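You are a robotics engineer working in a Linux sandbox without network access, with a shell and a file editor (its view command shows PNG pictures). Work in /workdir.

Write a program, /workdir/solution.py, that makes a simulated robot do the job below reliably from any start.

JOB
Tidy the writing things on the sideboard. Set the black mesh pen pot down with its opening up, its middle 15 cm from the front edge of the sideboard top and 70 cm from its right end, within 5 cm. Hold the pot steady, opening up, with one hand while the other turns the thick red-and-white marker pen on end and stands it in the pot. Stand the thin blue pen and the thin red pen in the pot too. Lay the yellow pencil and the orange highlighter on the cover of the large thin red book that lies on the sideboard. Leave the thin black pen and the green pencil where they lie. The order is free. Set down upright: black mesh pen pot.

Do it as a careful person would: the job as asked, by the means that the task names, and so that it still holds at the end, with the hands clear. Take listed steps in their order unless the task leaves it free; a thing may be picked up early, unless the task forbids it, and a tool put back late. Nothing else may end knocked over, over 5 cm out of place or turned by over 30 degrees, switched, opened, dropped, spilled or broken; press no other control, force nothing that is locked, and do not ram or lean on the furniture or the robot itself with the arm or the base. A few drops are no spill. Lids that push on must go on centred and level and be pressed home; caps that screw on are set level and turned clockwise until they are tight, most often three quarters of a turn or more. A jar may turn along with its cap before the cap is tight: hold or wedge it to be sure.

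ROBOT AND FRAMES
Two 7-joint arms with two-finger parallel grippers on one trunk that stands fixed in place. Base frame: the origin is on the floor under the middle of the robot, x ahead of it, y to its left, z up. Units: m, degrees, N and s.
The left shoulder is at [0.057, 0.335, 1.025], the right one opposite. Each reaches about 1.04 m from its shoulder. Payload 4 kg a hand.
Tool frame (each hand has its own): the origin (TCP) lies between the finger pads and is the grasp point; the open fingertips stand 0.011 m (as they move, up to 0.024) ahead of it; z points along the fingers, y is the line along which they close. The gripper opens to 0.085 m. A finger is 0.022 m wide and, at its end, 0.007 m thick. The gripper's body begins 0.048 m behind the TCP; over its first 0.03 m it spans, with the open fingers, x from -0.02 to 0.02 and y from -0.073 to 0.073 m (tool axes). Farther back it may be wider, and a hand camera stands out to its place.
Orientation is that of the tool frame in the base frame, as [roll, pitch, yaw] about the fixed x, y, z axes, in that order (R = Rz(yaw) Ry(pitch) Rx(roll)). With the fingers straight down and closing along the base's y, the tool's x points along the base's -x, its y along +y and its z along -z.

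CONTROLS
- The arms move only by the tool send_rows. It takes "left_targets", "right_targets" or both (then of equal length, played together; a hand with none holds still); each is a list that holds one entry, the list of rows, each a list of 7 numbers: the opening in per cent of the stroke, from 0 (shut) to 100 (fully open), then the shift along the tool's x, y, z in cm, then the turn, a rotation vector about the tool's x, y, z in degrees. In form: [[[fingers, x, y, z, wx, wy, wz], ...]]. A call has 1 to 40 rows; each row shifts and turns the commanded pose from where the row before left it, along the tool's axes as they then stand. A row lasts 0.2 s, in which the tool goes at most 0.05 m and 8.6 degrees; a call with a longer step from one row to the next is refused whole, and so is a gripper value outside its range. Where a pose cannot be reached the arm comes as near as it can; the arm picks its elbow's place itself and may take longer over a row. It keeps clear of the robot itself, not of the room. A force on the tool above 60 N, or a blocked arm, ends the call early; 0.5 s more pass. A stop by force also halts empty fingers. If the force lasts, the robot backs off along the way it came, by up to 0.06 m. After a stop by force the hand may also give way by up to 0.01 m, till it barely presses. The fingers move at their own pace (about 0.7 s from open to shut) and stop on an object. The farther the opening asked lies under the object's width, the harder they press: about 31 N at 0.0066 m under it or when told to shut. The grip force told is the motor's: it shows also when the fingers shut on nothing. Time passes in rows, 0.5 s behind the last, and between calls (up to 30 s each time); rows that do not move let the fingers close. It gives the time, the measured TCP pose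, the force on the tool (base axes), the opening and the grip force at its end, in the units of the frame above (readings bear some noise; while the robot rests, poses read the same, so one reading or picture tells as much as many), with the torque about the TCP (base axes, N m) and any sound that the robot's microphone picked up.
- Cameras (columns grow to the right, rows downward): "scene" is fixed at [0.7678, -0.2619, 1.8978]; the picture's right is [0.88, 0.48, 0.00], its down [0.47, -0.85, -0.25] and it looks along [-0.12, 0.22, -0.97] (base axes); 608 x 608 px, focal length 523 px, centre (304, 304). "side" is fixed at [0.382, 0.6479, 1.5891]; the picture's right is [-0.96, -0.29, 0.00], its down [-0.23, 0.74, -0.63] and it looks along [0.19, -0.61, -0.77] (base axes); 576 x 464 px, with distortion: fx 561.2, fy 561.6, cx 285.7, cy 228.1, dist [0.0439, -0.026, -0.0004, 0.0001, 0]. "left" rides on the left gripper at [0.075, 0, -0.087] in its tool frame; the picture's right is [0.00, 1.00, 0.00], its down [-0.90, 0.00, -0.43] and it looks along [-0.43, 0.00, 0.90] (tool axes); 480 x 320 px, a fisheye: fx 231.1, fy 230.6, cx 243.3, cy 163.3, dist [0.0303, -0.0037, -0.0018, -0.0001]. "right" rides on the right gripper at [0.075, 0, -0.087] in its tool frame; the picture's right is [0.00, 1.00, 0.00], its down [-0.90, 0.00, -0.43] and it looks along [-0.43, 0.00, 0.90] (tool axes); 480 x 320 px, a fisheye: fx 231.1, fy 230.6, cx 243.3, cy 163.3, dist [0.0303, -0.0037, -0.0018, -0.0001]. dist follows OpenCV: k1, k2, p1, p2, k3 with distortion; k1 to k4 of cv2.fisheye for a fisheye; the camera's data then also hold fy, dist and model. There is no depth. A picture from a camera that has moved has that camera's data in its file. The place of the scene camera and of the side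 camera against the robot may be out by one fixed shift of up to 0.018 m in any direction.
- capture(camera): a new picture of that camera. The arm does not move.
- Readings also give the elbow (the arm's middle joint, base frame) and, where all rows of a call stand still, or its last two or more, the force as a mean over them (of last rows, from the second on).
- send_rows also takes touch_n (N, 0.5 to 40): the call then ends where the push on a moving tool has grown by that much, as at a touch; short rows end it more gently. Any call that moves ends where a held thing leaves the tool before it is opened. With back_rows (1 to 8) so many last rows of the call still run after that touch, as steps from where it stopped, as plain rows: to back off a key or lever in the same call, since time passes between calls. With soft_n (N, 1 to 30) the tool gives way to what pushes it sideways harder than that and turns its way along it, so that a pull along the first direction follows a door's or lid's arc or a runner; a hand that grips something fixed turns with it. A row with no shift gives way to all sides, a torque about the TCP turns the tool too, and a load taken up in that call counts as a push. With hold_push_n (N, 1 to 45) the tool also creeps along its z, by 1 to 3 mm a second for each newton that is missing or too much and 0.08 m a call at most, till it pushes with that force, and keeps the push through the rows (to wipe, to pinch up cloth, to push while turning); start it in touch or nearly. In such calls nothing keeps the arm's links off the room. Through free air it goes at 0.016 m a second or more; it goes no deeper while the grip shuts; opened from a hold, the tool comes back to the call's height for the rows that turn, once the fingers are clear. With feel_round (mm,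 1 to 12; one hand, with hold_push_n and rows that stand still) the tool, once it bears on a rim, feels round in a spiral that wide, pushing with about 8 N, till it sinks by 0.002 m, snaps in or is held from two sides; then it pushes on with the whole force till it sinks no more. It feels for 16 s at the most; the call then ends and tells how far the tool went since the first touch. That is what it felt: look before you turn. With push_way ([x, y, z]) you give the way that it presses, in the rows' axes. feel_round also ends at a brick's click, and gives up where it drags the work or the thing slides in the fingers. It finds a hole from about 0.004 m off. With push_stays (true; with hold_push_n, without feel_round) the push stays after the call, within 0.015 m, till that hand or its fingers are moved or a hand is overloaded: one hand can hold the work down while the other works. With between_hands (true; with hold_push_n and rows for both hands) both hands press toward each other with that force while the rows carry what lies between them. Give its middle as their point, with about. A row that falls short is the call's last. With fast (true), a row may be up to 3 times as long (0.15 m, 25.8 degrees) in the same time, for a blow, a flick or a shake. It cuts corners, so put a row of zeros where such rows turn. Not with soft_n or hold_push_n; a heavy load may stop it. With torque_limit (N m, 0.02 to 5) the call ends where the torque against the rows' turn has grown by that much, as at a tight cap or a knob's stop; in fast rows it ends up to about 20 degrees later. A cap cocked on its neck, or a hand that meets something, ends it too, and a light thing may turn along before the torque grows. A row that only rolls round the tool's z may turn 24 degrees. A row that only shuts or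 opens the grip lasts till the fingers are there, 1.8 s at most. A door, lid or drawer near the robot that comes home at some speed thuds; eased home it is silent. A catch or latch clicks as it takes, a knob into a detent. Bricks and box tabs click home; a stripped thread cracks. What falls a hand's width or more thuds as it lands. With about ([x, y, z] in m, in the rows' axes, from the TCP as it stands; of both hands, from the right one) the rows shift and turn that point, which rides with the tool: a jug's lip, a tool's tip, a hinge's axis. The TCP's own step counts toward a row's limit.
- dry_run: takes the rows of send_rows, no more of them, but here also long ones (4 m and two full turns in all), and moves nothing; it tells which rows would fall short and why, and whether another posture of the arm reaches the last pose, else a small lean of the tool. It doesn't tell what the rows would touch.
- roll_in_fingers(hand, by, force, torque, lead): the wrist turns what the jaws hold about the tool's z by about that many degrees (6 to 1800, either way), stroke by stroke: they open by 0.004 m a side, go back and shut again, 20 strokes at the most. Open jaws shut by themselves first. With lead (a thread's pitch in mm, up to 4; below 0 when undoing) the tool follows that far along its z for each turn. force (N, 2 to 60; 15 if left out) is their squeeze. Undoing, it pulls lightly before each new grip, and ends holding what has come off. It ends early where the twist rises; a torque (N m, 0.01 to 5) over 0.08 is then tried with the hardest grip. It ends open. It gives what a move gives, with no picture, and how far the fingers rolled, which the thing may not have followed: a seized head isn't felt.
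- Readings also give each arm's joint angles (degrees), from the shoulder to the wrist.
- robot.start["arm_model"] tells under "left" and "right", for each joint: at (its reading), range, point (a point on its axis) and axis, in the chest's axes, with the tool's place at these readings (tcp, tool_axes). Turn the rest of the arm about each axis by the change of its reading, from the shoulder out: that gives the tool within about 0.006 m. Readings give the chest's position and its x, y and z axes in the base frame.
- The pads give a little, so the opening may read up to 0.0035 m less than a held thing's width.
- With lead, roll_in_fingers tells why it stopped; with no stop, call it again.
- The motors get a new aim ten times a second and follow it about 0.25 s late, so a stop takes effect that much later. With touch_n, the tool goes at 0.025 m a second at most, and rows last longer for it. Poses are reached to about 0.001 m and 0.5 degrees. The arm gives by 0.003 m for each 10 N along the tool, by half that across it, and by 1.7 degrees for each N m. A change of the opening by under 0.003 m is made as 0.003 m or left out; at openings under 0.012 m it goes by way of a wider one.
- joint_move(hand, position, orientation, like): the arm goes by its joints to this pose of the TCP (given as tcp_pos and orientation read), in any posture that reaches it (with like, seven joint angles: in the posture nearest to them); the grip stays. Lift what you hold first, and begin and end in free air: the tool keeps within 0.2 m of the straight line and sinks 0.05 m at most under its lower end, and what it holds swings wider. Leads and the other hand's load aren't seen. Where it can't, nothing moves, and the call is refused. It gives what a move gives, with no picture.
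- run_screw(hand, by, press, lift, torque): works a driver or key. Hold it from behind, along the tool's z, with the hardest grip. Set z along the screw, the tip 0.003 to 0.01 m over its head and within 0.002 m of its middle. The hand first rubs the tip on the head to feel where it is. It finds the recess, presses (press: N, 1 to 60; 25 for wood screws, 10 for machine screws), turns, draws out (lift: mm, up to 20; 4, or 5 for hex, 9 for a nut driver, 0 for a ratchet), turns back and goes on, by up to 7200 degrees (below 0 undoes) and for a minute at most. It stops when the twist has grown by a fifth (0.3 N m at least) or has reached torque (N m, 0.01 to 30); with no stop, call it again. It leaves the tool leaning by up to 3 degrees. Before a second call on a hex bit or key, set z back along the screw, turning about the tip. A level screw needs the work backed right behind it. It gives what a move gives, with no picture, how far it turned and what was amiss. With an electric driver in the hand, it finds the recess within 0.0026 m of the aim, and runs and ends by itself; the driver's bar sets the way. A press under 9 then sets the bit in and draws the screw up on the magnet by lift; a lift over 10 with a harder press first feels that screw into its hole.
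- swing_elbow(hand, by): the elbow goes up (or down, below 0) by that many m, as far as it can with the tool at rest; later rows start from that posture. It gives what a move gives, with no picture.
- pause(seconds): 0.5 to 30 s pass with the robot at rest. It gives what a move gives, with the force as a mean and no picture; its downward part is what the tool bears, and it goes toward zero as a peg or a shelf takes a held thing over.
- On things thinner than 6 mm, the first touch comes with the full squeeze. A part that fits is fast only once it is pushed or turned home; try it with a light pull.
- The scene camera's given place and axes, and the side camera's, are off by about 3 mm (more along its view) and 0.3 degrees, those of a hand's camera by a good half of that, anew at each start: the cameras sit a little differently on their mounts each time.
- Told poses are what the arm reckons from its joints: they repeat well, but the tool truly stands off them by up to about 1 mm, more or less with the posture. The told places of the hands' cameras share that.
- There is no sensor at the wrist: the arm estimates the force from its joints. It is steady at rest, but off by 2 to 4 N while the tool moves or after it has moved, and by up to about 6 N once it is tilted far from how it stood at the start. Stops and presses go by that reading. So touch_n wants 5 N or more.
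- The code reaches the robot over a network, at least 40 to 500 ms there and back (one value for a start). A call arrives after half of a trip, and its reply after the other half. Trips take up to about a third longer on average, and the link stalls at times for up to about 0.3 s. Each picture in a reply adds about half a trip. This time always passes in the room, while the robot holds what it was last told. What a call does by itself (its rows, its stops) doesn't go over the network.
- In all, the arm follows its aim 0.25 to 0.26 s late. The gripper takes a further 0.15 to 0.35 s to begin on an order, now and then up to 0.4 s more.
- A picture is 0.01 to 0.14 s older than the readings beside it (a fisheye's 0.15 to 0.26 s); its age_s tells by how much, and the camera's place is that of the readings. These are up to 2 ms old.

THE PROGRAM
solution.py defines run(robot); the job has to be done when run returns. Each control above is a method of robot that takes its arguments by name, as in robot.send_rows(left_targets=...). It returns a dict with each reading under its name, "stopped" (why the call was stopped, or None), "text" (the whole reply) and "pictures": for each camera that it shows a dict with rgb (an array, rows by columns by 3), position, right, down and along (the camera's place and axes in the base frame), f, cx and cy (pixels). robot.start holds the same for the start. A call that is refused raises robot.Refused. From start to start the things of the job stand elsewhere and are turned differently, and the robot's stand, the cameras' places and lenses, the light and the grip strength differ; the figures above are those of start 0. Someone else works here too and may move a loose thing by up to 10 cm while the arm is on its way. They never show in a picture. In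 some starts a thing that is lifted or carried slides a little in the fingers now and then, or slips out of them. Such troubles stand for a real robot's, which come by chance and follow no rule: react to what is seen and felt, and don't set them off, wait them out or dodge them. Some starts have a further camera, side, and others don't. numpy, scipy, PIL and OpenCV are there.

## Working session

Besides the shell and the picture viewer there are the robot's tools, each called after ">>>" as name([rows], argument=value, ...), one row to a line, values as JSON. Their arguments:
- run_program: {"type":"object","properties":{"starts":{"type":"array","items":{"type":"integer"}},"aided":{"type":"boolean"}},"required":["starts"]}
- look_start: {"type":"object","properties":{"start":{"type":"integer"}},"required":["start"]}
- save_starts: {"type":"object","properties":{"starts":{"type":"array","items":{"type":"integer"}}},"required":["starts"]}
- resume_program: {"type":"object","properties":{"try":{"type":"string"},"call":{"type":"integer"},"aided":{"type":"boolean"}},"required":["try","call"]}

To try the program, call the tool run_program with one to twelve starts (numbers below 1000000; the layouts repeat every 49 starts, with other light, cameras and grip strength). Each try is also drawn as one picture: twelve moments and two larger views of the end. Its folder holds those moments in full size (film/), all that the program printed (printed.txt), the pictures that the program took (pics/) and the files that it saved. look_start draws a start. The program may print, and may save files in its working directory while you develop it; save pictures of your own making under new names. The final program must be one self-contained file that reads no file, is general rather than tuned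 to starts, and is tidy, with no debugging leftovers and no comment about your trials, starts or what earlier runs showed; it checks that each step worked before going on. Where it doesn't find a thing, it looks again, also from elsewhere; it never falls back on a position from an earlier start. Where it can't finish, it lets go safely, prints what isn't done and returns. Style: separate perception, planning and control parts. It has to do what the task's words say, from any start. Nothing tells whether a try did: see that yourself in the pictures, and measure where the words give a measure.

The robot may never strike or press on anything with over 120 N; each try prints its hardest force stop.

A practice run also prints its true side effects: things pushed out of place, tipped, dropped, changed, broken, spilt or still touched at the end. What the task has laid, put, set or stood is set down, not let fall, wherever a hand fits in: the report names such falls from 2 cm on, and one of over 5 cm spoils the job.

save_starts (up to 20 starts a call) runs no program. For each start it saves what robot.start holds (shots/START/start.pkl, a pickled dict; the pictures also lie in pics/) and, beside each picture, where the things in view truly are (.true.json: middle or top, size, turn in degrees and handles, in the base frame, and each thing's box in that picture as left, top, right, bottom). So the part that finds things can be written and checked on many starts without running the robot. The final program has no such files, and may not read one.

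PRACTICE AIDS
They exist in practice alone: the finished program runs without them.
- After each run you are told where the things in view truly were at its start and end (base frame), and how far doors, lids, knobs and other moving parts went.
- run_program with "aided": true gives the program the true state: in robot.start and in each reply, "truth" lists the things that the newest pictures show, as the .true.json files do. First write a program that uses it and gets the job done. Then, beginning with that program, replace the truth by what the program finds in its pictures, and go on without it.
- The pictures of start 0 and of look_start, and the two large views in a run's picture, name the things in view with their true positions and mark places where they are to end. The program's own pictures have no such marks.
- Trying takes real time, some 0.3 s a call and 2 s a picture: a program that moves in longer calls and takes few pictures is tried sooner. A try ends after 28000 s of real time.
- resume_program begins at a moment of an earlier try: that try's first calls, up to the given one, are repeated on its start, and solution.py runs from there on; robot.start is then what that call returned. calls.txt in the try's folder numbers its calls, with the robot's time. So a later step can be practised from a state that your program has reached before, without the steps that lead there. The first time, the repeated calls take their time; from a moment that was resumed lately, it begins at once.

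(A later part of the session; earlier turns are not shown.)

```bash
cd /workdir && wc -l src/* && cat src/00_head.py src/10_geometry.py
```

```text
   66 src/00_head.py
  359 src/10_geometry.py
  407 src/20_perception.py
  387 src/30_planning.py
  674 src/40_control.py
 1893 total
"""Tidy the writing things on the sideboard.

The file has four parts: geometry and the robot's shape, perception, planning and control.
Lengths are in metres, angles in degrees, and places in the robot's base frame.
"""
import copy
import itertools
from dataclasses import dataclass, field, replace
from functools import partial

import cv2
import numpy as np
from scipy.optimize import least_squares
from scipy.spatial import cKDTree
from scipy.spatial.transform import Rotation

# ======================================================================================
# The job and the shapes of its things
# ======================================================================================

POT_FROM_FRONT = 0.15
POT_FROM_RIGHT = 0.70

TOP_HEIGHT = 0.80
WITHIN_REACH = (0.55, 0.85, -0.45, 0.45)
POT_RADIUS = 0.040
POT_INNER_RADIUS = 0.0365
POT_HEIGHT = 0.098
POT_FLOOR = 0.006
BOOK_SIZE = (0.20, 0.26)
BOOK_TOP = 0.022
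PLANT_HEIGHT = 0.25


@dataclass(frozen=True)
class Kind:
    """A pen-shaped thing. Its bands are (colour, from, to) along the axis, measured from the middle."""
    length: float
    radius: float
    bands: tuple


def ballpoint(colour):
    return Kind(0.142, 0.005, ((colour, -0.060, 0.021), ("dark", 0.021, 0.053)))


def pencil(colour):
    return Kind(0.172, 0.004, ((colour, -0.067, 0.067),))


KINDS = {
    "marker": Kind(0.135, 0.0085, (("white", -0.059, 0.020), ("red", 0.023, 0.066), ("red", -0.0675, -0.059))),
    "blue pen": ballpoint("blue"),
    "red pen": ballpoint("red"),
    "black pen": Kind(0.142, 0.005, (("dark", -0.056, 0.056),)),
    "yellow pencil": pencil("yellow"),
    "green pencil": pencil("green"),
    "highlighter": Kind(0.122, 0.0085, (("orange", -0.051, 0.061), ("white", -0.060, -0.052))),
}
FOR_THE_BOOK = ("yellow pencil", "highlighter")
THIN_PENS = ("blue pen", "red pen")
FOR_THE_POT = ("marker", *THIN_PENS)
HANDS = ("left", "right")
OTHER = {"left": "right", "right": "left"}


# ======================================================================================
# Geometry, the robot's shape and the model of the sideboard
# ======================================================================================

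UP = np.array([0.0, 0.0, 1.0])
AHEAD = np.array([1.0, 0.0, 0.0])
LEFTWARD = np.array([0.0, 1.0, 0.0])
FINGERS_DOWN = np.diag([1.0, -1.0, -1.0])

STROKE = 0.085
PAD_HALF_WIDTH = 0.011
PAD_THICKNESS = 0.007
PAD_SPHERES = 24
WRIST_BEHIND_TCP = 0.309


def unit(vectors):
    return vectors / (np.linalg.norm(vectors, axis=-1, keepdims=True) + 1e-12)


def heading(degrees):
    """Level unit vectors with these bearings."""
    angle = np.radians(degrees)
    return np.stack([np.cos(angle), np.sin(angle), 0 * angle], -1)


def bearing(vector):
    return float(np.degrees(np.arctan2(vector[1], vector[0])))


def wrapped(degrees):
    return (degrees + 180) % 360 - 180


def turn(axis, degrees):
    return Rotation.from_rotvec(np.radians(degrees) * np.asarray(axis)).as_matrix()


def angle_between(first, second):
    return float(np.degrees(np.arccos(np.clip((np.trace(first.T @ second) - 1) / 2, -1, 1))))


def level_distance(first, second):
    return float(np.linalg.norm((first - second)[:2]))


def plane_grid(low, high, z, step):
    xs, ys = np.meshgrid(np.arange(low[0], high[0], step), np.arange(low[1], high[1], step), indexing="ij")
    return np.dstack([xs, ys, np.full_like(xs, z)])


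def tool_axes(yaw, tilt):
    """The camera's side faces yaw, and the fingers swing from straight down toward it by tilt."""
    return turn(UP, yaw) @ turn(LEFTWARD, -tilt) @ FINGERS_DOWN


@dataclass(frozen=True)
class Pose:
    position: np.ndarray
    axes: np.ndarray

    def to_base(self, points):
        return self.position + points @ self.axes.T

    def to_tool(self, points):
        return (points - self.position) @ self.axes

    def shifted(self, shift):
        return Pose(self.position + shift, self.axes)

    def backed(self, distance):
        return self.shifted(-distance * self.axes[:, 2])

    def yaw_and_lean(self):
        """The orientation as a turn about the vertical and a lean that turns with it."""
        rotation = Rotation.from_matrix(self.axes @ FINGERS_DOWN)
        _, _, z, w = rotation.as_quat()
        yaw = 2 * np.arctan2(z, w)
        return np.degrees(yaw), (Rotation.from_rotvec(-yaw * UP) * rotation).as_rotvec()


def blend(start, end, fractions, long_way=False):
    """Orientations between those of two poses. What the hand holds level stays level."""
    (yaw_a, lean_a), (yaw_b, lean_b) = start.yaw_and_lean(), end.yaw_and_lean()
    change = wrapped(yaw_b - yaw_a)
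    if long_way:
        change -= np.copysign(360, change)
    part = np.asarray(fractions)[:, None]
    yaws = Rotation.from_rotvec(np.radians(yaw_a + part * change) * UP)
    return (yaws * Rotation.from_rotvec(lean_a + part * (lean_b - lean_a))).as_matrix() @ FINGERS_DOWN


def leg(start, end, step=0.03, via=None, long_way=False):
    """Poses from just after start to end, each one row from the last; straight, or curved toward via."""
    middle = (start.position + end.position) / 2 if via is None else via
    control = 2 * middle - (start.position + end.position) / 2
    speed = 2 * max(np.linalg.norm(control - start.position), np.linalg.norm(end.position - control))
    coarse = blend(start, end, np.linspace(0, 1, 9), long_way)
    turning = 8 * max(angle_between(a, b) for a, b in zip(coarse, coarse[1:]))
    count = max(1, int(np.ceil(max(speed / step, turning / min(6.0, 300 * step)))))
    t = np.arange(1, count + 1)[:, None] / count
    positions = (1 - t) ** 2 * start.position + 2 * t * (1 - t) * control + t ** 2 * end.position
    return [Pose(p, axes) for p, axes in zip(positions, blend(start, end, t[:, 0], long_way))]


def fingertip_lead(opening):
    """How far the fingertips stand ahead of the TCP."""
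    return float(np.interp(opening, (0.0, 0.017, 0.026, 0.043, 0.06, STROKE),
                           (0.0239, 0.0241, 0.0238, 0.0218, 0.0185, 0.0108)))


def fingertip_drop(axes, opening):
    """How far the lowest corner of the fingers lies under the TCP."""
    corner = (PAD_HALF_WIDTH, opening / 2 + PAD_THICKNESS)
    return float(np.abs(axes[2, :2]) @ corner - axes[2, 2] * fingertip_lead(opening))


def hand_spheres(opening):
    """The hand as rows of (x, y, z, radius) in the tool frame; the pads come first."""
    half, tip = opening / 2, fingertip_lead(opening)
    knuckle = np.array([0, np.interp(opening, (0, STROKE), (0.054, 0.064)),
                        np.interp(opening, (0, STROKE), (-0.063, -0.084)), 0.012])
    joint = np.array([0, half + 0.024, tip - 0.045, 0.012])
    pad = [(x, half + 0.0035, tip - back, 0.0038) for x in (-0.0075, 0, 0.0075)
           for back in (0.0035, 0.012, 0.021, 0.030)]
    links = [joint + (knuckle - joint) * t for t in (0, 0.25, 0.5, 0.75, 1)]
    links += [(x, half + 0.007, tip - back, 0.006) for x in (-0.004, 0.004) for back in (0.016, 0.024, 0.032)]
    links += [(x, half + 0.008, tip - 0.044, 0.009) for x in (-0.007, 0.007)]
    links += [(x, (half + 0.018) / 2, (tip - 0.12) / 2, 0.011) for x in (-0.009, 0.009)]
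    links += [(0, 0.018, -0.069, 0.023), (0, 0.036, -0.085, 0.016), (0.057, 0.028, -0.152, 0.025)]
    body = [(0.081, 0, -0.099, 0.019), (0.053, 0, -0.115, 0.013), (-0.042, 0, -0.101, 0.023)]
    body += [(0, 0, z, 0.040) for z in (-0.118, -0.145, -0.175, -0.205, -0.235)] + [(0, 0, -0.27, 0.046)]
    mirror = np.array([1, -1, 1, 1])
    return np.vstack([pad, np.array(pad) * mirror, links, np.array(links) * mirror, body])


def placed(spheres, poses):
    """Spheres given in the tool frame, at each of the poses."""
    centres = np.array([pose.position for pose in poses])[:, None] + \
        spheres[:, :3] @ np.array([pose.axes.T for pose in poses])
    return np.dstack([centres, np.broadcast_to(spheres[:, 3], centres.shape[:2])])


class Arm:
    """Kinematics of one arm, to foresee the postures through which a path takes it."""

    def __init__(self, model, chest_position, chest_axes):
        chest = Pose(np.array(chest_position), np.array(chest_axes).T)
        self.readings = np.array(model["at"])
        self.limits = np.array(model["range"])
        self.points = chest.to_base(np.array(model["point"]))
        self.joint_axes = unit(np.array(model["axis"]) @ chest.axes.T)
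        self.tool = Pose(chest.to_base(np.array(model["tcp"])), chest.axes @ np.array(model["tool_axes"]).T)
        self.shoulder = self.points[1]

    def forward(self, joints):
        """The tool's pose at these joint angles, with a point on each joint's axis and that axis."""
        turns = Rotation.from_rotvec(self.joint_axes * np.radians(joints - self.readings)[:, None]).as_matrix()
        rotation, shift = np.eye(3), np.zeros(3)
        points, axes = np.empty((7, 3)), np.empty((7, 3))
        for i in range(7):
            points[i], axes[i] = rotation @ self.points[i] + shift, rotation @ self.joint_axes[i]
            rotation = rotation @ turns[i]
            shift = points[i] - rotation @ self.points[i]
        return Pose(rotation @ self.tool.position + shift, rotation @ self.tool.axes), points, axes

    def stretch(self, pose):
        """The distance from the shoulder to the wrist."""
        return float(np.linalg.norm(pose.backed(WRIST_BEHIND_TCP).position - self.shoulder))

    def follow(self, joints, path, reserve):
        """The postures along a path, by least joint motion; None if a joint comes within reserve of its limit."""
        postures = []
        for target in path:
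            for _ in range(12):
                pose, points, axes = self.forward(joints)
                twist = target.axes @ pose.axes.T
                spin = (twist - twist.T)[(2, 0, 1), (1, 2, 0)] / 2
                error = np.concatenate([target.position - pose.position, spin])
                if np.abs(error).max() < 0.001:
                    break
                jacobian = np.vstack([np.cross(axes, pose.position - points).T, axes.T])
                step = jacobian.T @ np.linalg.solve(jacobian @ jacobian.T + 0.0004 * np.eye(6), error)
                joints = joints + np.degrees(step)
            spare = np.minimum(joints - self.limits[:, 0], self.limits[:, 1] - joints)
            if np.abs(error).max() > 0.003 or spare.min() < reserve:
                return None
            postures.append(joints)
        return postures

    def link_spheres(self, joints):
        """The upper arm and the forearm as rows of (x, y, z, radius)."""
        _, points, _ = self.forward(joints)
        upper = np.linspace(points[1], points[3], 9)
        fore = np.linspace(points[3], points[5], 8)[1:]
        return np.column_stack([np.vstack([upper, fore]), [0.056] * 8 + [0.068] + [0.05] * 6 + [0.058]])

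    def spheres(self, joints, opening):
        return np.vstack([self.link_spheres(joints), placed(hand_spheres(opening), [self.forward(joints)[0]])[0]])


@dataclass(frozen=True)
class Rod:
    """A pen-shaped thing, in the base frame or, while it is held, in the tool frame."""
    name: str
    centre: np.ndarray
    axis: np.ndarray

    @property
    def kind(self):
        return KINDS[self.name]

    def points(self, count):
        return self.centre + np.linspace(-0.5, 0.5, count)[:, None] * self.kind.length * self.axis

    def spheres(self, count=15):
        return np.column_stack([self.points(count), np.full(count, self.kind.radius)])

    def distance(self, points):
        offset = points - self.centre
        reach = self.kind.length / 2 - self.kind.radius / 2
        along = np.clip(offset @ self.axis, -reach, reach)[..., None]
        return np.linalg.norm(offset - along * self.axis, axis=-1) - self.kind.radius

    def offset_from(self, other):
        """How far this thing's ends are from those of another, whichever way round that lies."""
        ends, others = self.points(2), other.points(2)
        return min(np.linalg.norm(ends - others[::way], axis=1).max() for way in (1, -1))

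    def to_tool(self, pose):
        return Rod(self.name, pose.to_tool(self.centre), self.axis @ pose.axes)

    def to_base(self, pose):
        return Rod(self.name, pose.to_base(self.centre), pose.axes @ self.axis)


@dataclass(frozen=True)
class Book:
    """The middle of the red cover and the direction of its long side."""
    centre: np.ndarray
    axis: np.ndarray

    def margin(self, points):
        """How far inside the cover's outline the points are."""
        offset = points - self.centre
        return np.minimum(BOOK_SIZE[1] / 2 - np.abs(offset @ self.axis),
                          BOOK_SIZE[0] / 2 - np.abs(offset @ np.cross(UP, self.axis)))


@dataclass
class World:
    """The sideboard's top and what is known to be on it. A wall stands behind it and one to its left."""
    front: float
    back: float
    right: float
    left: float
    pot: np.ndarray = None
    book: Book = None
    lying: dict = field(default_factory=dict)
    standing: dict = field(default_factory=dict)
    plant: np.ndarray = field(default_factory=lambda: np.empty((0, 2)))

    @property
    def pot_goal(self):
        return np.array([self.front + POT_FROM_FRONT, self.right + POT_FROM_RIGHT, TOP_HEIGHT])

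    def margin(self, points):
        """How far inside the top's outline the points are."""
        x, y = points[..., 0], points[..., 1]
        return np.minimum.reduce([x - self.front, self.back - x, y - self.right, self.left - y])

    def at_rest(self, kind, places, axes):
        """Centres and axes of things that lie over these places: on the top, on the book or against its edge."""
        centres = np.column_stack([places[:, :2], np.full(len(places), TOP_HEIGHT + kind.radius)])
        if self.book is None:
            return centres, axes
        along = np.linspace(-0.5, 0.5, 21)[:, None] * kind.length
        over = self.book.margin(centres[:, None] + along * axes[:, None]) > 0
        on_book = over[:, 10]
        slope = np.where(on_book, 0, BOOK_TOP / (kind.length * (1.001 - over.mean(1))))
        slope *= over[:, -1].astype(float) - over[:, 0]
        centres[:, 2] += np.where(on_book, BOOK_TOP, np.abs(slope) * kind.length / 2)
        return centres, unit(axes + slope[:, None] * UP)

    def can_bear(self, kind, centres, axes):
        """Whether things of this kind can lie there: with their middle on the top and their ends off the wall."""
        rearmost = centres[:, 0] + np.abs(axes[:, 0]) * kind.length / 2
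        return (self.margin(centres) > 0.004) & (rearmost < self.back - kind.radius - 0.008)

    def is_on_book(self, name):
        rod = self.lying.get(name)
        return rod is not None and self.book is not None and self.book.margin(rod.points(2)).min() > 0.003

    def without(self, name):
        return replace(self, lying={key: rod for key, rod in self.lying.items() if key != name})

    def without_pot(self):
        return replace(self, pot=None, standing={})

    def move_pot(self, foot):
        self.standing = {name: replace(rod, centre=rod.centre + foot - self.pot) for name, rod in self.standing.items()}
        self.pot = foot

    def with_pot_at(self, foot):
        world = replace(self)
        world.move_pot(foot)
        return world

    def is_taken(self, rod):
        """Whether another thing is known to lie where this one seems to."""
        others = (other for other in self.lying.values() if other.name != rod.name)
        return any(np.mean(other.distance(rod.points(15)) < 0) > 0.3 for other in others)

    def tall_spheres(self):
        """The pot, what stands in it and the plant, which hide the top from a camera."""
        spheres = [(*place, TOP_HEIGHT + share * PLANT_HEIGHT, 0.035) for place in self.plant for share in (0.3, 0.6)]
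        if self.pot is not None:
            spheres += [(*(self.pot + z * UP), POT_RADIUS) for z in (0.015, 0.05, 0.085)]
        return np.vstack([np.reshape(spheres, (-1, 4))] + [rod.spheres() for rod in self.standing.values()])

    def covering_spheres(self):
        """The tall things and the books."""
        if self.book is None:
            return self.tall_spheres()
        across = np.cross(UP, self.book.axis)
        centres = [self.book.centre + a * self.book.axis + b * across
                   for a in np.linspace(-0.12, 0.12, 7) for b in np.linspace(-0.09, 0.09, 5)]
        return np.vstack([self.tall_spheres(), np.column_stack([centres, np.full(len(centres), 0.04)])])

    def bare_wood(self):
        """Points on the top beside the book."""
        grid = plane_grid((self.front + 0.01, self.right), (self.back - 0.02, self.left), TOP_HEIGHT, 0.012)
        points = grid.reshape(-1, 3)
        return points if self.book is None else points[self.book.margin(points) < -0.03]

    def clearance(self, spheres, resting=None):
        """The least room around the spheres of each row, beyond the margin that each obstacle is given.

        The spheres picked by resting may come down on the top or the book, and the others close over it.
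        """
        points, radii = spheres[..., :3], spheres[..., 3]
        height = points[..., 2] - TOP_HEIGHT
        support = height - 0.003
        if self.book is not None:
            support = np.minimum(support, np.maximum(-self.book.margin(points) - 0.003, height - BOOK_TOP - 0.003))
        if resting is not None:
            support[support >= radii] = 1.0
            support[..., resting] = 1.0
        gaps = [support, self.back - points[..., 0] - 0.006, self.left - points[..., 1] - 0.01]
        gaps += [rod.distance(points) - 0.002 for rod in (*self.lying.values(), *self.standing.values())]
        if self.pot is not None:
            beside = np.linalg.norm(points[..., :2] - self.pot[:2], axis=-1) - POT_RADIUS
            gaps.append(np.hypot(np.maximum(beside, 0), np.maximum(height - POT_HEIGHT, 0)) - 0.003)
        if len(self.plant):
            beside = cKDTree(self.plant).query(points[..., :2], distance_upper_bound=0.2)[0]
            gaps.append(np.maximum(beside - 0.015, height - PLANT_HEIGHT))
        return (np.minimum.reduce(gaps) - radii).min(-1)
```

```bash
cd /workdir && sed -n 1,420p src/20_perception.py
```

```text
# ======================================================================================
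# Perception
# ======================================================================================

# Colours relative to the sideboard's wood, as log ratios: (brightness, red / green, green / blue).
COLOURS = {
    "red": (-0.55, 0.70, -0.21),
    "blue": (-0.40, -0.45, -0.70),
    "yellow": (-0.12, -0.04, 0.62),
    "orange": (-0.21, 0.33, 0.22),
    "white": (0.28, -0.18, -0.26),
    "dark": (-1.10, -0.12, -0.20),
    "green": (-0.55, -0.50, 0.17),
}
COLOUR_WEIGHTS = np.array([0.5, 1.0, 1.0], np.float32)
UNSEEN_SCORE = 0.25
ROD_FOUND, ROD_STAYS, ROD_GONE = 0.45, 0.28, 0.12
POT_FOUND, POT_STAYS = 0.40, 0.22
STANDING_FOUND, STANDING_STAYS = 0.30, 0.15
HELD_FOUND = 0.45
CLOSE_RANGE = 0.33


class View:
    """A picture with its camera model, the part that the robot hides, and maps of the colours sought."""

    def __init__(self, picture, shift=(0.0, 0.0, 0.0)):
        self.rgb = np.asarray(picture["rgb"])
        self.position = np.asarray(picture["position"], float) + shift
        self.axes = np.array([picture["right"], picture["down"], picture["along"]], float)
        self.focal = np.array([picture["f"], picture.get("fy", picture["f"])], float)
        self.centre = np.array([picture["cx"], picture["cy"]], float) - 0.5
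        self.fisheye = picture.get("model") == "fisheye"
        self.dist = picture.get("dist")
        self.log_rgb = np.log(self.rgb.astype(np.float32) + 12)
        self.clear = np.ones(self.rgb.shape[:2], np.float32)
        if self.fisheye:
            rows, cols = np.indices(self.clear.shape)
            off_axis = np.hypot(cols - self.centre[0], rows - self.centre[1]) / self.focal[0]
            self.clear[off_axis > 1.08] = 0
        self.wood = self.tone = None
        self._maps = {}

    def project(self, points):
        local = (np.asarray(points) - self.position) @ self.axes.T
        xy, depth = local[..., :2], local[..., 2:]
        if self.fisheye:
            radius = np.linalg.norm(xy, axis=-1, keepdims=True) + 1e-9
            angle = np.arctan2(radius, depth)
            xy = xy / radius * angle * np.polyval([*self.dist[::-1], 1.0], np.minimum(angle, 1.3) ** 2)
        else:
            xy = xy / np.maximum(depth, 1e-3)
            if self.dist is not None:
                k1, k2, p1, p2, k3 = self.dist
                r2 = np.minimum((xy ** 2).sum(-1, keepdims=True), 1.5)
                tangential = np.array([p2, p1])
                xy = xy * (np.polyval([k3, k2, k1, 1.0], r2) + 2 * (xy @ tangential)[..., None]) + r2 * tangential
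        return (xy * self.focal + self.centre).astype(np.float32)

    @staticmethod
    def read(layer, pixels):
        """The layer's values at the pixels; zero outside the picture."""
        flat = pixels.reshape(-1, 2)
        padded = np.pad(flat, ((0, -len(flat) % 1024), (0, 0))).reshape(-1, 1024, 2)
        values = cv2.remap(layer, padded, None, cv2.INTER_LINEAR)
        return values.reshape(-1, *layer.shape[2:])[:len(flat)].reshape(pixels.shape[:-1] + layer.shape[2:])

    def sample(self, layer, points):
        """The layer's values where the points appear, and which of them are in sight."""
        pixels = self.project(points)
        return self.read(layer, pixels), self.read(self.clear, pixels) > 0.99

    def share_seen(self, points):
        return float(self.read(self.clear, self.project(points)).mean())

    def is_close(self, point):
        return np.linalg.norm(point - self.position) < CLOSE_RANGE

    def hiding(self, spheres):
        """This view with what lies behind the spheres marked as unseen."""
        view = copy.copy(self)
        view.clear = self.clear.copy()
        rays = spheres[:, :3] - self.position
        distances = np.linalg.norm(rays, axis=1)
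        cosines = rays @ self.axes[2] / distances
        ahead = (cosines > 0.3) & (distances > 1.3 * spheres[:, 3])
        sizes = 1.05 * self.focal[0] * spheres[ahead, 3] / distances[ahead] / np.sqrt(cosines[ahead])
        for (u, v), size in zip(self.project(spheres[ahead, :3]), sizes):
            cv2.circle(view.clear, (int(u), int(v)), int(size) + 1, 0, -1)
        return view

    def balance(self, wood_points, fallback=None):
        """Take the colour of the wood from these points, so that light and colour cast drop out."""
        nearest_first = wood_points[np.argsort(np.linalg.norm(wood_points - self.position, axis=1))]
        samples, seen = self.sample(self.log_rgb, nearest_first)
        samples = samples[seen][:500 if self.fisheye else None]
        woody = (np.abs(samples[:, 0] - samples[:, 1] - 0.25) < 0.25) & (samples[:, 1] - samples[:, 2] > 0.12)
        samples = samples[woody & (samples[:, 1] > 4.0)]
        if len(samples) >= 30:
            self.wood = np.median(samples, axis=0)
        else:
            self.wood = np.median(self.log_rgb, axis=(0, 1)) if fallback is None else fallback
        ratio = self.log_rgb - self.wood
        self.tone = np.dstack([ratio.mean(2), ratio[..., 0] - ratio[..., 1], ratio[..., 1] - ratio[..., 2]])
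        self._maps = {}

    def colour_map(self, name):
        """From 0 to 1, how much each pixel has that colour; mixtures with wood count in part."""
        if name not in self._maps:
            target = np.array(COLOURS[name], np.float32) * COLOUR_WEIGHTS
            size = float(np.linalg.norm(target))
            tone = self.tone * COLOUR_WEIGHTS
            along = tone @ (target / size)
            across = np.maximum((tone ** 2).sum(2) - along ** 2, 0)
            spread = 0.07 + 0.33 * np.maximum(along, 0)
            self._maps[name] = np.clip((along / size - 0.15) / 0.7, 0, 1) * np.exp(-(across / spread ** 2) ** 2)
        return self._maps[name]


def search_grid(world, z, step, around=None, reach=0.2):
    """A grid over the whole top, or over its part around a place."""
    low, high = np.array([world.front - 0.02, world.right]), np.array([world.back, world.left])
    if around is not None:
        middle = np.clip(around[:2], low, high)
        low, high = np.maximum(low, middle - reach), np.minimum(high, middle + reach)
    return plane_grid(low, high, z, step)


def disc(size):
    return cv2.getStructuringElement(cv2.MORPH_ELLIPSE, (size, size))


def peaks(layer, spacing, threshold, most):
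    """Indices of the strongest places of a layer, one at most in each block of spacing x spacing cells."""
    rows, cols = (n // spacing for n in layer.shape)
    blocks = layer[:rows * spacing, :cols * spacing].reshape(rows, spacing, cols, spacing).swapaxes(1, 2)
    blocks = blocks.reshape(rows * cols, spacing * spacing)
    order = np.argsort(-blocks.max(1))[:most]
    order = order[blocks[order].max(1) > threshold]
    inner = blocks[order].argmax(1)
    return order // cols * spacing + inner // spacing, order % cols * spacing + inner % spacing


def climb(score, trials, keep, steps, rounds=12):
    """Pattern search from the best few of the trials; gives the best parameters and their score."""
    trials = np.asarray(trials, float)
    best = trials[np.argsort(-score(trials))[:keep]]
    count, size = best.shape
    moves = np.array(sorted(itertools.product((0, -1, 1), repeat=size), key=np.count_nonzero)) * steps
    scale = np.ones(count)
    for _ in range(rounds):
        trials = best[:, None] + moves * scale[:, None, None]
        scores = score(trials.reshape(-1, size)).reshape(count, -1)
        choice = scores.argmax(1)
        best = trials[np.arange(count), choice]
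        scale[choice == 0] *= 0.5
    winner = scores.max(1).argmax()
    return best[winner], float(scores[winner].max())


def with_turns(places, turns):
    """Rows of (x, y, turn) for each place with each turn."""
    return np.column_stack([np.repeat(places[:, :2], len(turns), 0), np.tile(turns, len(places))])


def rod_score(view, kind, centres, axes, flanks=1.0, unseen=UNSEEN_SCORE):
    """How well a thing of this kind, at each of the poses given, explains the picture (1 at best)."""
    sideways = unit(np.cross(axes, centres - view.position))
    aside = np.array([-0.55, 0, 0.55, -1, 1]) * kind.radius + [0, 0, 0, -0.0045, 0.0045]
    nearer = np.array([0.83, 1, 0.83, 0, 0]) * kind.radius
    lanes = centres[:, None] + aside[:, None] * sideways[:, None] + nearer[:, None] * np.cross(axes, sideways)[:, None]
    total, weights = 0.0, 0.0
    for colour, start, end in kind.bands:
        count = max(2, int((end - start) / 0.005))
        along = start + (np.arange(count) + 0.5) / count * (end - start)
        value, seen = view.sample(view.colour_map(colour), lanes[:, None] + along[:, None, None] * axes[:, None, None])
        contrast = value[..., :3].mean(-1) - flanks * (value * seen)[..., 3:].max(-1)
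        band = np.where(seen[..., 1], contrast, unseen).mean(-1)
        total = total + (end - start) * np.log(np.maximum(band, 0) + 0.1)
        weights += end - start
    return np.exp(total / weights) - 0.1


def find_lying(view, world, name, around=None):
    """The best match for a thing that lies on the top or the book, and its score."""
    kind = KINDS[name]
    colour, start, end = kind.bands[0]
    grid = search_grid(world, TOP_HEIGHT + kind.radius, 0.002, around)
    if world.book is not None:
        grid[..., 2] += BOOK_TOP * (world.book.margin(grid) > 0)
    layer, seen = view.sample(view.colour_map(colour), grid)
    layer = cv2.morphologyEx(cv2.GaussianBlur(layer * seen, (0, 0), 1.2), cv2.MORPH_TOPHAT, disc(15))
    seeds = grid[peaks(layer, 5, 0.15, 120 if around is None else 60)]
    if not len(seeds):
        return None, 0.0

    def poses(p):
        axes = heading(p[:, 2])
        return world.at_rest(kind, p[:, :2] - (start + end) / 2 * axes[:, :2], axes)

    def score(p):
        centres, axes = poses(p)
        return rod_score(view, kind, centres, axes) * world.can_bear(kind, centres, axes)

    best, quality = climb(score, with_turns(seeds, np.arange(0, 360, 5.0)), 10, (0.003, 0.003, 2.5))
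    centres, axes = poses(best[None])
    return Rod(name, centres[0], axes[0]), quality


def find_standing(views, pot, name):
    """The best match for a pen that stands on the pot's floor and leans on its rim, and its score."""
    kind = KINDS[name]
    free = POT_INNER_RADIUS - kind.radius
    floor = plane_grid((-free, -free), (free, free), 0, 0.006).reshape(-1, 3)
    trials = with_turns(floor[np.linalg.norm(floor, axis=1) < free], np.arange(0, 360, 10.0))

    def poses(p, way):
        inward = np.minimum(1, free / (np.linalg.norm(p[:, :2], axis=1, keepdims=True) + 1e-9))
        feet = pot + np.column_stack([p[:, :2] * inward, np.full(len(p), POT_FLOOR)])
        rising = unit(pot + free * heading(p[:, 2]) + POT_HEIGHT * UP - feet)
        return feet + kind.length / 2 * rising, way * rising

    def score(p, way):
        return np.mean([rod_score(view, kind, *poses(p, way), flanks=0.5, unseen=0.0) for view in views], axis=0)

    matches = []
    for way in (1, -1):
        best, quality = climb(partial(score, way=way), trials, 5, (0.003, 0.003, 5.0), 8)
        centres, axes = poses(best[None], way)
        matches.append((Rod(name, centres[0], axes[0]), quality))
    return max(matches, key=lambda match: match[1])


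def find_held(view, tool, held):
    """Where a held pen now sits in the fingers, seen by that hand's camera, and how well that matches."""
    kind = held.kind
    eye = tool.to_tool(view.position)
    angles = np.radians(np.arange(-66, 15, 0.4))
    rays = np.column_stack([np.sin(angles), 0 * angles, np.cos(angles)])
    aside = np.array([-0.4, 0, 0.4])[:, None, None] * kind.radius * LEFTWARD
    lanes = view.project(tool.to_base(eye * (1, 0, 1) + 0.13 * rays + aside))
    evidence = [(view.read(view.colour_map(colour), lanes).mean(0) - 0.4) * (0.3 if colour == "dark" else 1.0)
                for colour, _, _ in kind.bands]
    across = np.cross(LEFTWARD, held.axis)
    grip = held.centre - (held.centre @ held.axis) * held.axis

    def poses(p):
        twist = np.radians(p[:, 2:])
        axes = np.cos(twist) * held.axis + np.sin(twist) * across
        return grip + p[:, 1:2] * across + (held.centre @ held.axis + p[:, :1]) * axes, axes

    def match(p):
        """The evidence along the rays that meet the pen, on its side or on an end, and their number."""
        centres, axes = poses(p)
        normals = np.cross(LEFTWARD, axes)
        height = ((eye - centres) * normals).sum(1, keepdims=True)
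        depths = [(side * np.sign(height) * kind.radius - height) / (normals @ rays.T + 1e-9) for side in (1, -1)]
        near, far = (((eye - centres) * axes).sum(1, keepdims=True) + depth * (axes @ rays.T) for depth in depths)
        half = kind.length / 2
        hit = (depths[0] > 0) & (np.minimum(near, far) < half) & (np.maximum(near, far) > -half)
        along = np.clip(near, 0.002 - half, half - 0.002)
        covered = [hit & (along > start) & (along < end) for _, start, end in kind.bands]
        return sum(inside @ value for inside, value in zip(covered, evidence)), sum(covered).sum(1)

    def score(p):
        return match(p)[0] - np.abs(p / (0.004, 0.0015, 2.2)).sum(1)

    trials = list(itertools.product(np.arange(-0.03, 0.031, 0.003), (-0.004, 0, 0.004), np.arange(-45, 46, 3.0)))
    best, _ = climb(score, trials, 6, (0.0015, 0.001, 1.5), 6)
    (centres, axes), (total, count) = poses(best[None]), match(best[None])
    return Rod(held.name, centres[0], axes[0]), float(total[0] / max(count[0], 20) + 0.4)


def pot_score(view, feet):
    """How well an upright pot with the middle of its foot at each of these places explains the picture."""
    radial = heading(np.arange(0, 360, 7.5))
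    darkness = np.clip(-view.tone[..., 0] - 0.25, 0, 0.9) / 0.9 * (view.tone[..., 1] < 0.3)

    def dark(points):
        value, seen = view.sample(darkness, points)
        return np.where(seen, value, UNSEEN_SCORE)

    rim = feet[:, None] + (POT_RADIUS - 0.001) * radial + (POT_HEIGHT - 0.003) * UP
    aside = 0.0055 * unit(np.cross(np.cross(UP, radial), rim - view.position))
    rim_contrast = (dark(rim) - (dark(rim + aside) + dark(rim - aside)) / 2).mean(1)
    floor = feet[:, None] + POT_FLOOR * UP
    inside = np.mean([dark(floor + r * radial).mean(1) for r in (0.015, 0.028, 0.036)], axis=0)
    outside = dark(floor + (POT_RADIUS + 0.008) * radial).mean(1)
    return rim_contrast + 0.5 * (inside - outside)


def find_pot(view, world):
    """The middle of the upright pot's foot, and the score of that match."""
    grid = search_grid(world, TOP_HEIGHT, 0.004, world.pot)
    layer, seen = view.sample(view.colour_map("dark"), grid)
    seeds = grid[peaks(cv2.blur(layer * seen, (13, 13)), 3, 0.3, 40)]
    if world.pot is not None:
        seeds = np.vstack([seeds, world.pot])
    if not len(seeds):
        return None, 0.0
    around = plane_grid((-0.008, -0.008), (0.009, 0.009), 0, 0.004).reshape(-1, 3)
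    best, quality = climb(lambda p: pot_score(view, np.column_stack([p, np.full(len(p), TOP_HEIGHT)])),
                          (seeds[:, None] + around).reshape(-1, 3)[:, :2], 5, (0.002, 0.002), 8)
    return np.array([*best, TOP_HEIGHT]), quality


def find_book(view, world):
    """The red cover. Where its edges are out of sight, it is taken to lie as near to its last place as fits."""
    step, last = 0.004, world.book
    grid = search_grid(world, TOP_HEIGHT + BOOK_TOP, step, None if last is None else last.centre, 0.3)
    tone, seen = view.sample(view.tone, grid)
    red = cv2.morphologyEx(((tone[..., 1] > 0.2) & (tone[..., 2] < -0.05)).astype(np.uint8), cv2.MORPH_OPEN, disc(3))
    evidence = np.where(red > 0, 1.0, -0.7 * (tone[..., 2] > -0.14)).astype(np.float32) * seen
    cover = plane_grid(-np.array(BOOK_SIZE) / 2 + step / 2, np.array(BOOK_SIZE) / 2, 0, step).reshape(-1, 3)

    def match(p):
        axes = heading(p[:, 2])[:, None, :2]
        points = p[:, None, :2] + cover[:, 1:2] * axes + cover[:, :1] * axes[..., ::-1] * (1, -1)
        return view.read(evidence, ((points - grid[0, 0, :2]) / step)[..., ::-1].astype(np.float32)).mean(1)

    trials = with_turns(grid[peaks(cv2.blur(evidence, (45, 45)), 6, 0.1, 8)], np.arange(0, 180, 15.0))
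    if last is None:
        if not len(trials):
            return None
        best, quality = climb(match, trials, 3, (0.008, 0.008, 4.0), 16)
        return Book(np.array([*best[:2], TOP_HEIGHT + BOOK_TOP]), heading(best[2])) if quality > 0.6 else None
    known = np.array([*last.centre[:2], bearing(last.axis)])

    def score(p):
        shift, twist = np.linalg.norm(p[:, :2] - known[:2], axis=1), np.abs(wrapped(2 * (p[:, 2] - known[2]))) / 2
        return match(p) - 0.4 * shift - 0.0008 * twist

    best, _ = climb(score, np.vstack([known, trials]), 3, (0.008, 0.008, 4.0), 16)
    if match(best[None])[0] < max(0.15, match(known[None])[0] + 0.015):
        return last
    return Book(np.array([*best[:2], TOP_HEIGHT + BOOK_TOP]), heading(best[2]))


def find_plant(view, world):
    """Places over which leaves stand."""
    grid = search_grid(world, TOP_HEIGHT + 0.6 * PLANT_HEIGHT, 0.004)
    tone, seen = view.sample(view.tone, grid)
    leaves = ((tone[..., 1] < -0.35) & (tone[..., 2] > -0.15) & (tone[..., 0] < -0.4) & seen).astype(np.uint8)
    leaves = cv2.morphologyEx(leaves, cv2.MORPH_OPEN, disc(5))
    return grid[::5, ::5][leaves[::5, ::5] > 0][:, :2]


def find_edge(view, inside, outward, span, reach):
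    """Where the wood ends, in most of the lanes that lead outward from around a point on it; or None."""
    step, gap = 0.002, 8
    lanes = np.linspace(-span, span, 121)[:, None, None] * np.cross(UP, outward)
    tone, seen = view.sample(view.tone, inside + lanes + np.arange(0, reach, step)[:, None] * outward)
    tone = cv2.GaussianBlur(tone, (5, 5), 1.0) * (0.5, 1.5, 1.0)
    for i in range(gap, tone.shape[1] - 2 * gap):
        usable = seen[:, i - gap:i + gap].all(1) & (np.linalg.norm(tone[:, i - gap], axis=1) < 0.22)
        if usable.sum() < 15:
            continue
        stretch = tone[usable, i - gap:i + gap]
        change = np.linalg.norm(stretch[:, gap:] - stretch[:, :1], axis=2)
        if np.percentile(np.median(change, axis=1), 25) > 0.13 and np.median(change[:, 0]) > 0.13:
            profile = np.median(stretch, axis=0)
            slope = np.linalg.norm(profile[2:] - profile[:-2], axis=1)
            return inside + (i - gap + 1 + slope.argmax()) * step * outward
    return None


def camera_shift(position, seen, true):
    """The shift of a camera that moves the places where it saw things to their true places."""
    seen, true = np.array(seen), np.array(true)

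    def misfit(shift):
        stretch = 1 + shift[2] / (position[2] - seen[:, 2:])
        moved = position[:2] + shift[:2] + (seen[:, :2] - position[:2]) * stretch
        return np.append((moved - true[:, :2]).ravel(), 0.1 * shift)

    return least_squares(misfit, np.zeros(3), loss="soft_l1", f_scale=0.003).x


def update_pot(world, view):
    """Bring the pot's place up to date, and tell whether the view shows it. A view from low down does not count."""
    foot, quality = find_pot(view, world)
    if foot is None or world.margin(foot) < 0.015 or unit(view.position - foot - POT_HEIGHT * UP)[2] < 0.42:
        return False
    moved = np.inf if world.pot is None else level_distance(foot, world.pot)
    if quality >= POT_FOUND and (moved > 0.012 or view.is_close(foot)):
        world.move_pot(foot)
    return quality >= (POT_STAYS if moved < 0.008 else POT_FOUND)


def update_lying(world, view, name):
    """Bring a lying thing's place up to date, and tell whether the view shows it.

    A weak match is enough to confirm the known place; a new place takes a strong one.
    """
    last = world.lying.get(name)
    rod, quality = find_lying(view, world, name, last.centre if last is not None and view.fisheye else None)
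    if rod is not None and not world.is_taken(rod):
        seen = view.share_seen(rod.points(15))
        moved = np.inf if last is None else rod.offset_from(last)
        if seen > 0.55 and quality >= (ROD_STAYS if moved < 0.025 else ROD_FOUND / seen):
            if moved > 0.025 or seen > 0.85 and (moved > 0.015 or view.is_close(rod.centre)):
                world.lying[name] = rod
            return True
    if last is not None and view.share_seen(last.points(15)) > 0.85 and view.is_close(last.centre) and \
            rod_score(view, last.kind, last.centre[None], last.axis[None])[0] < ROD_GONE:
        del world.lying[name]
    return False
```

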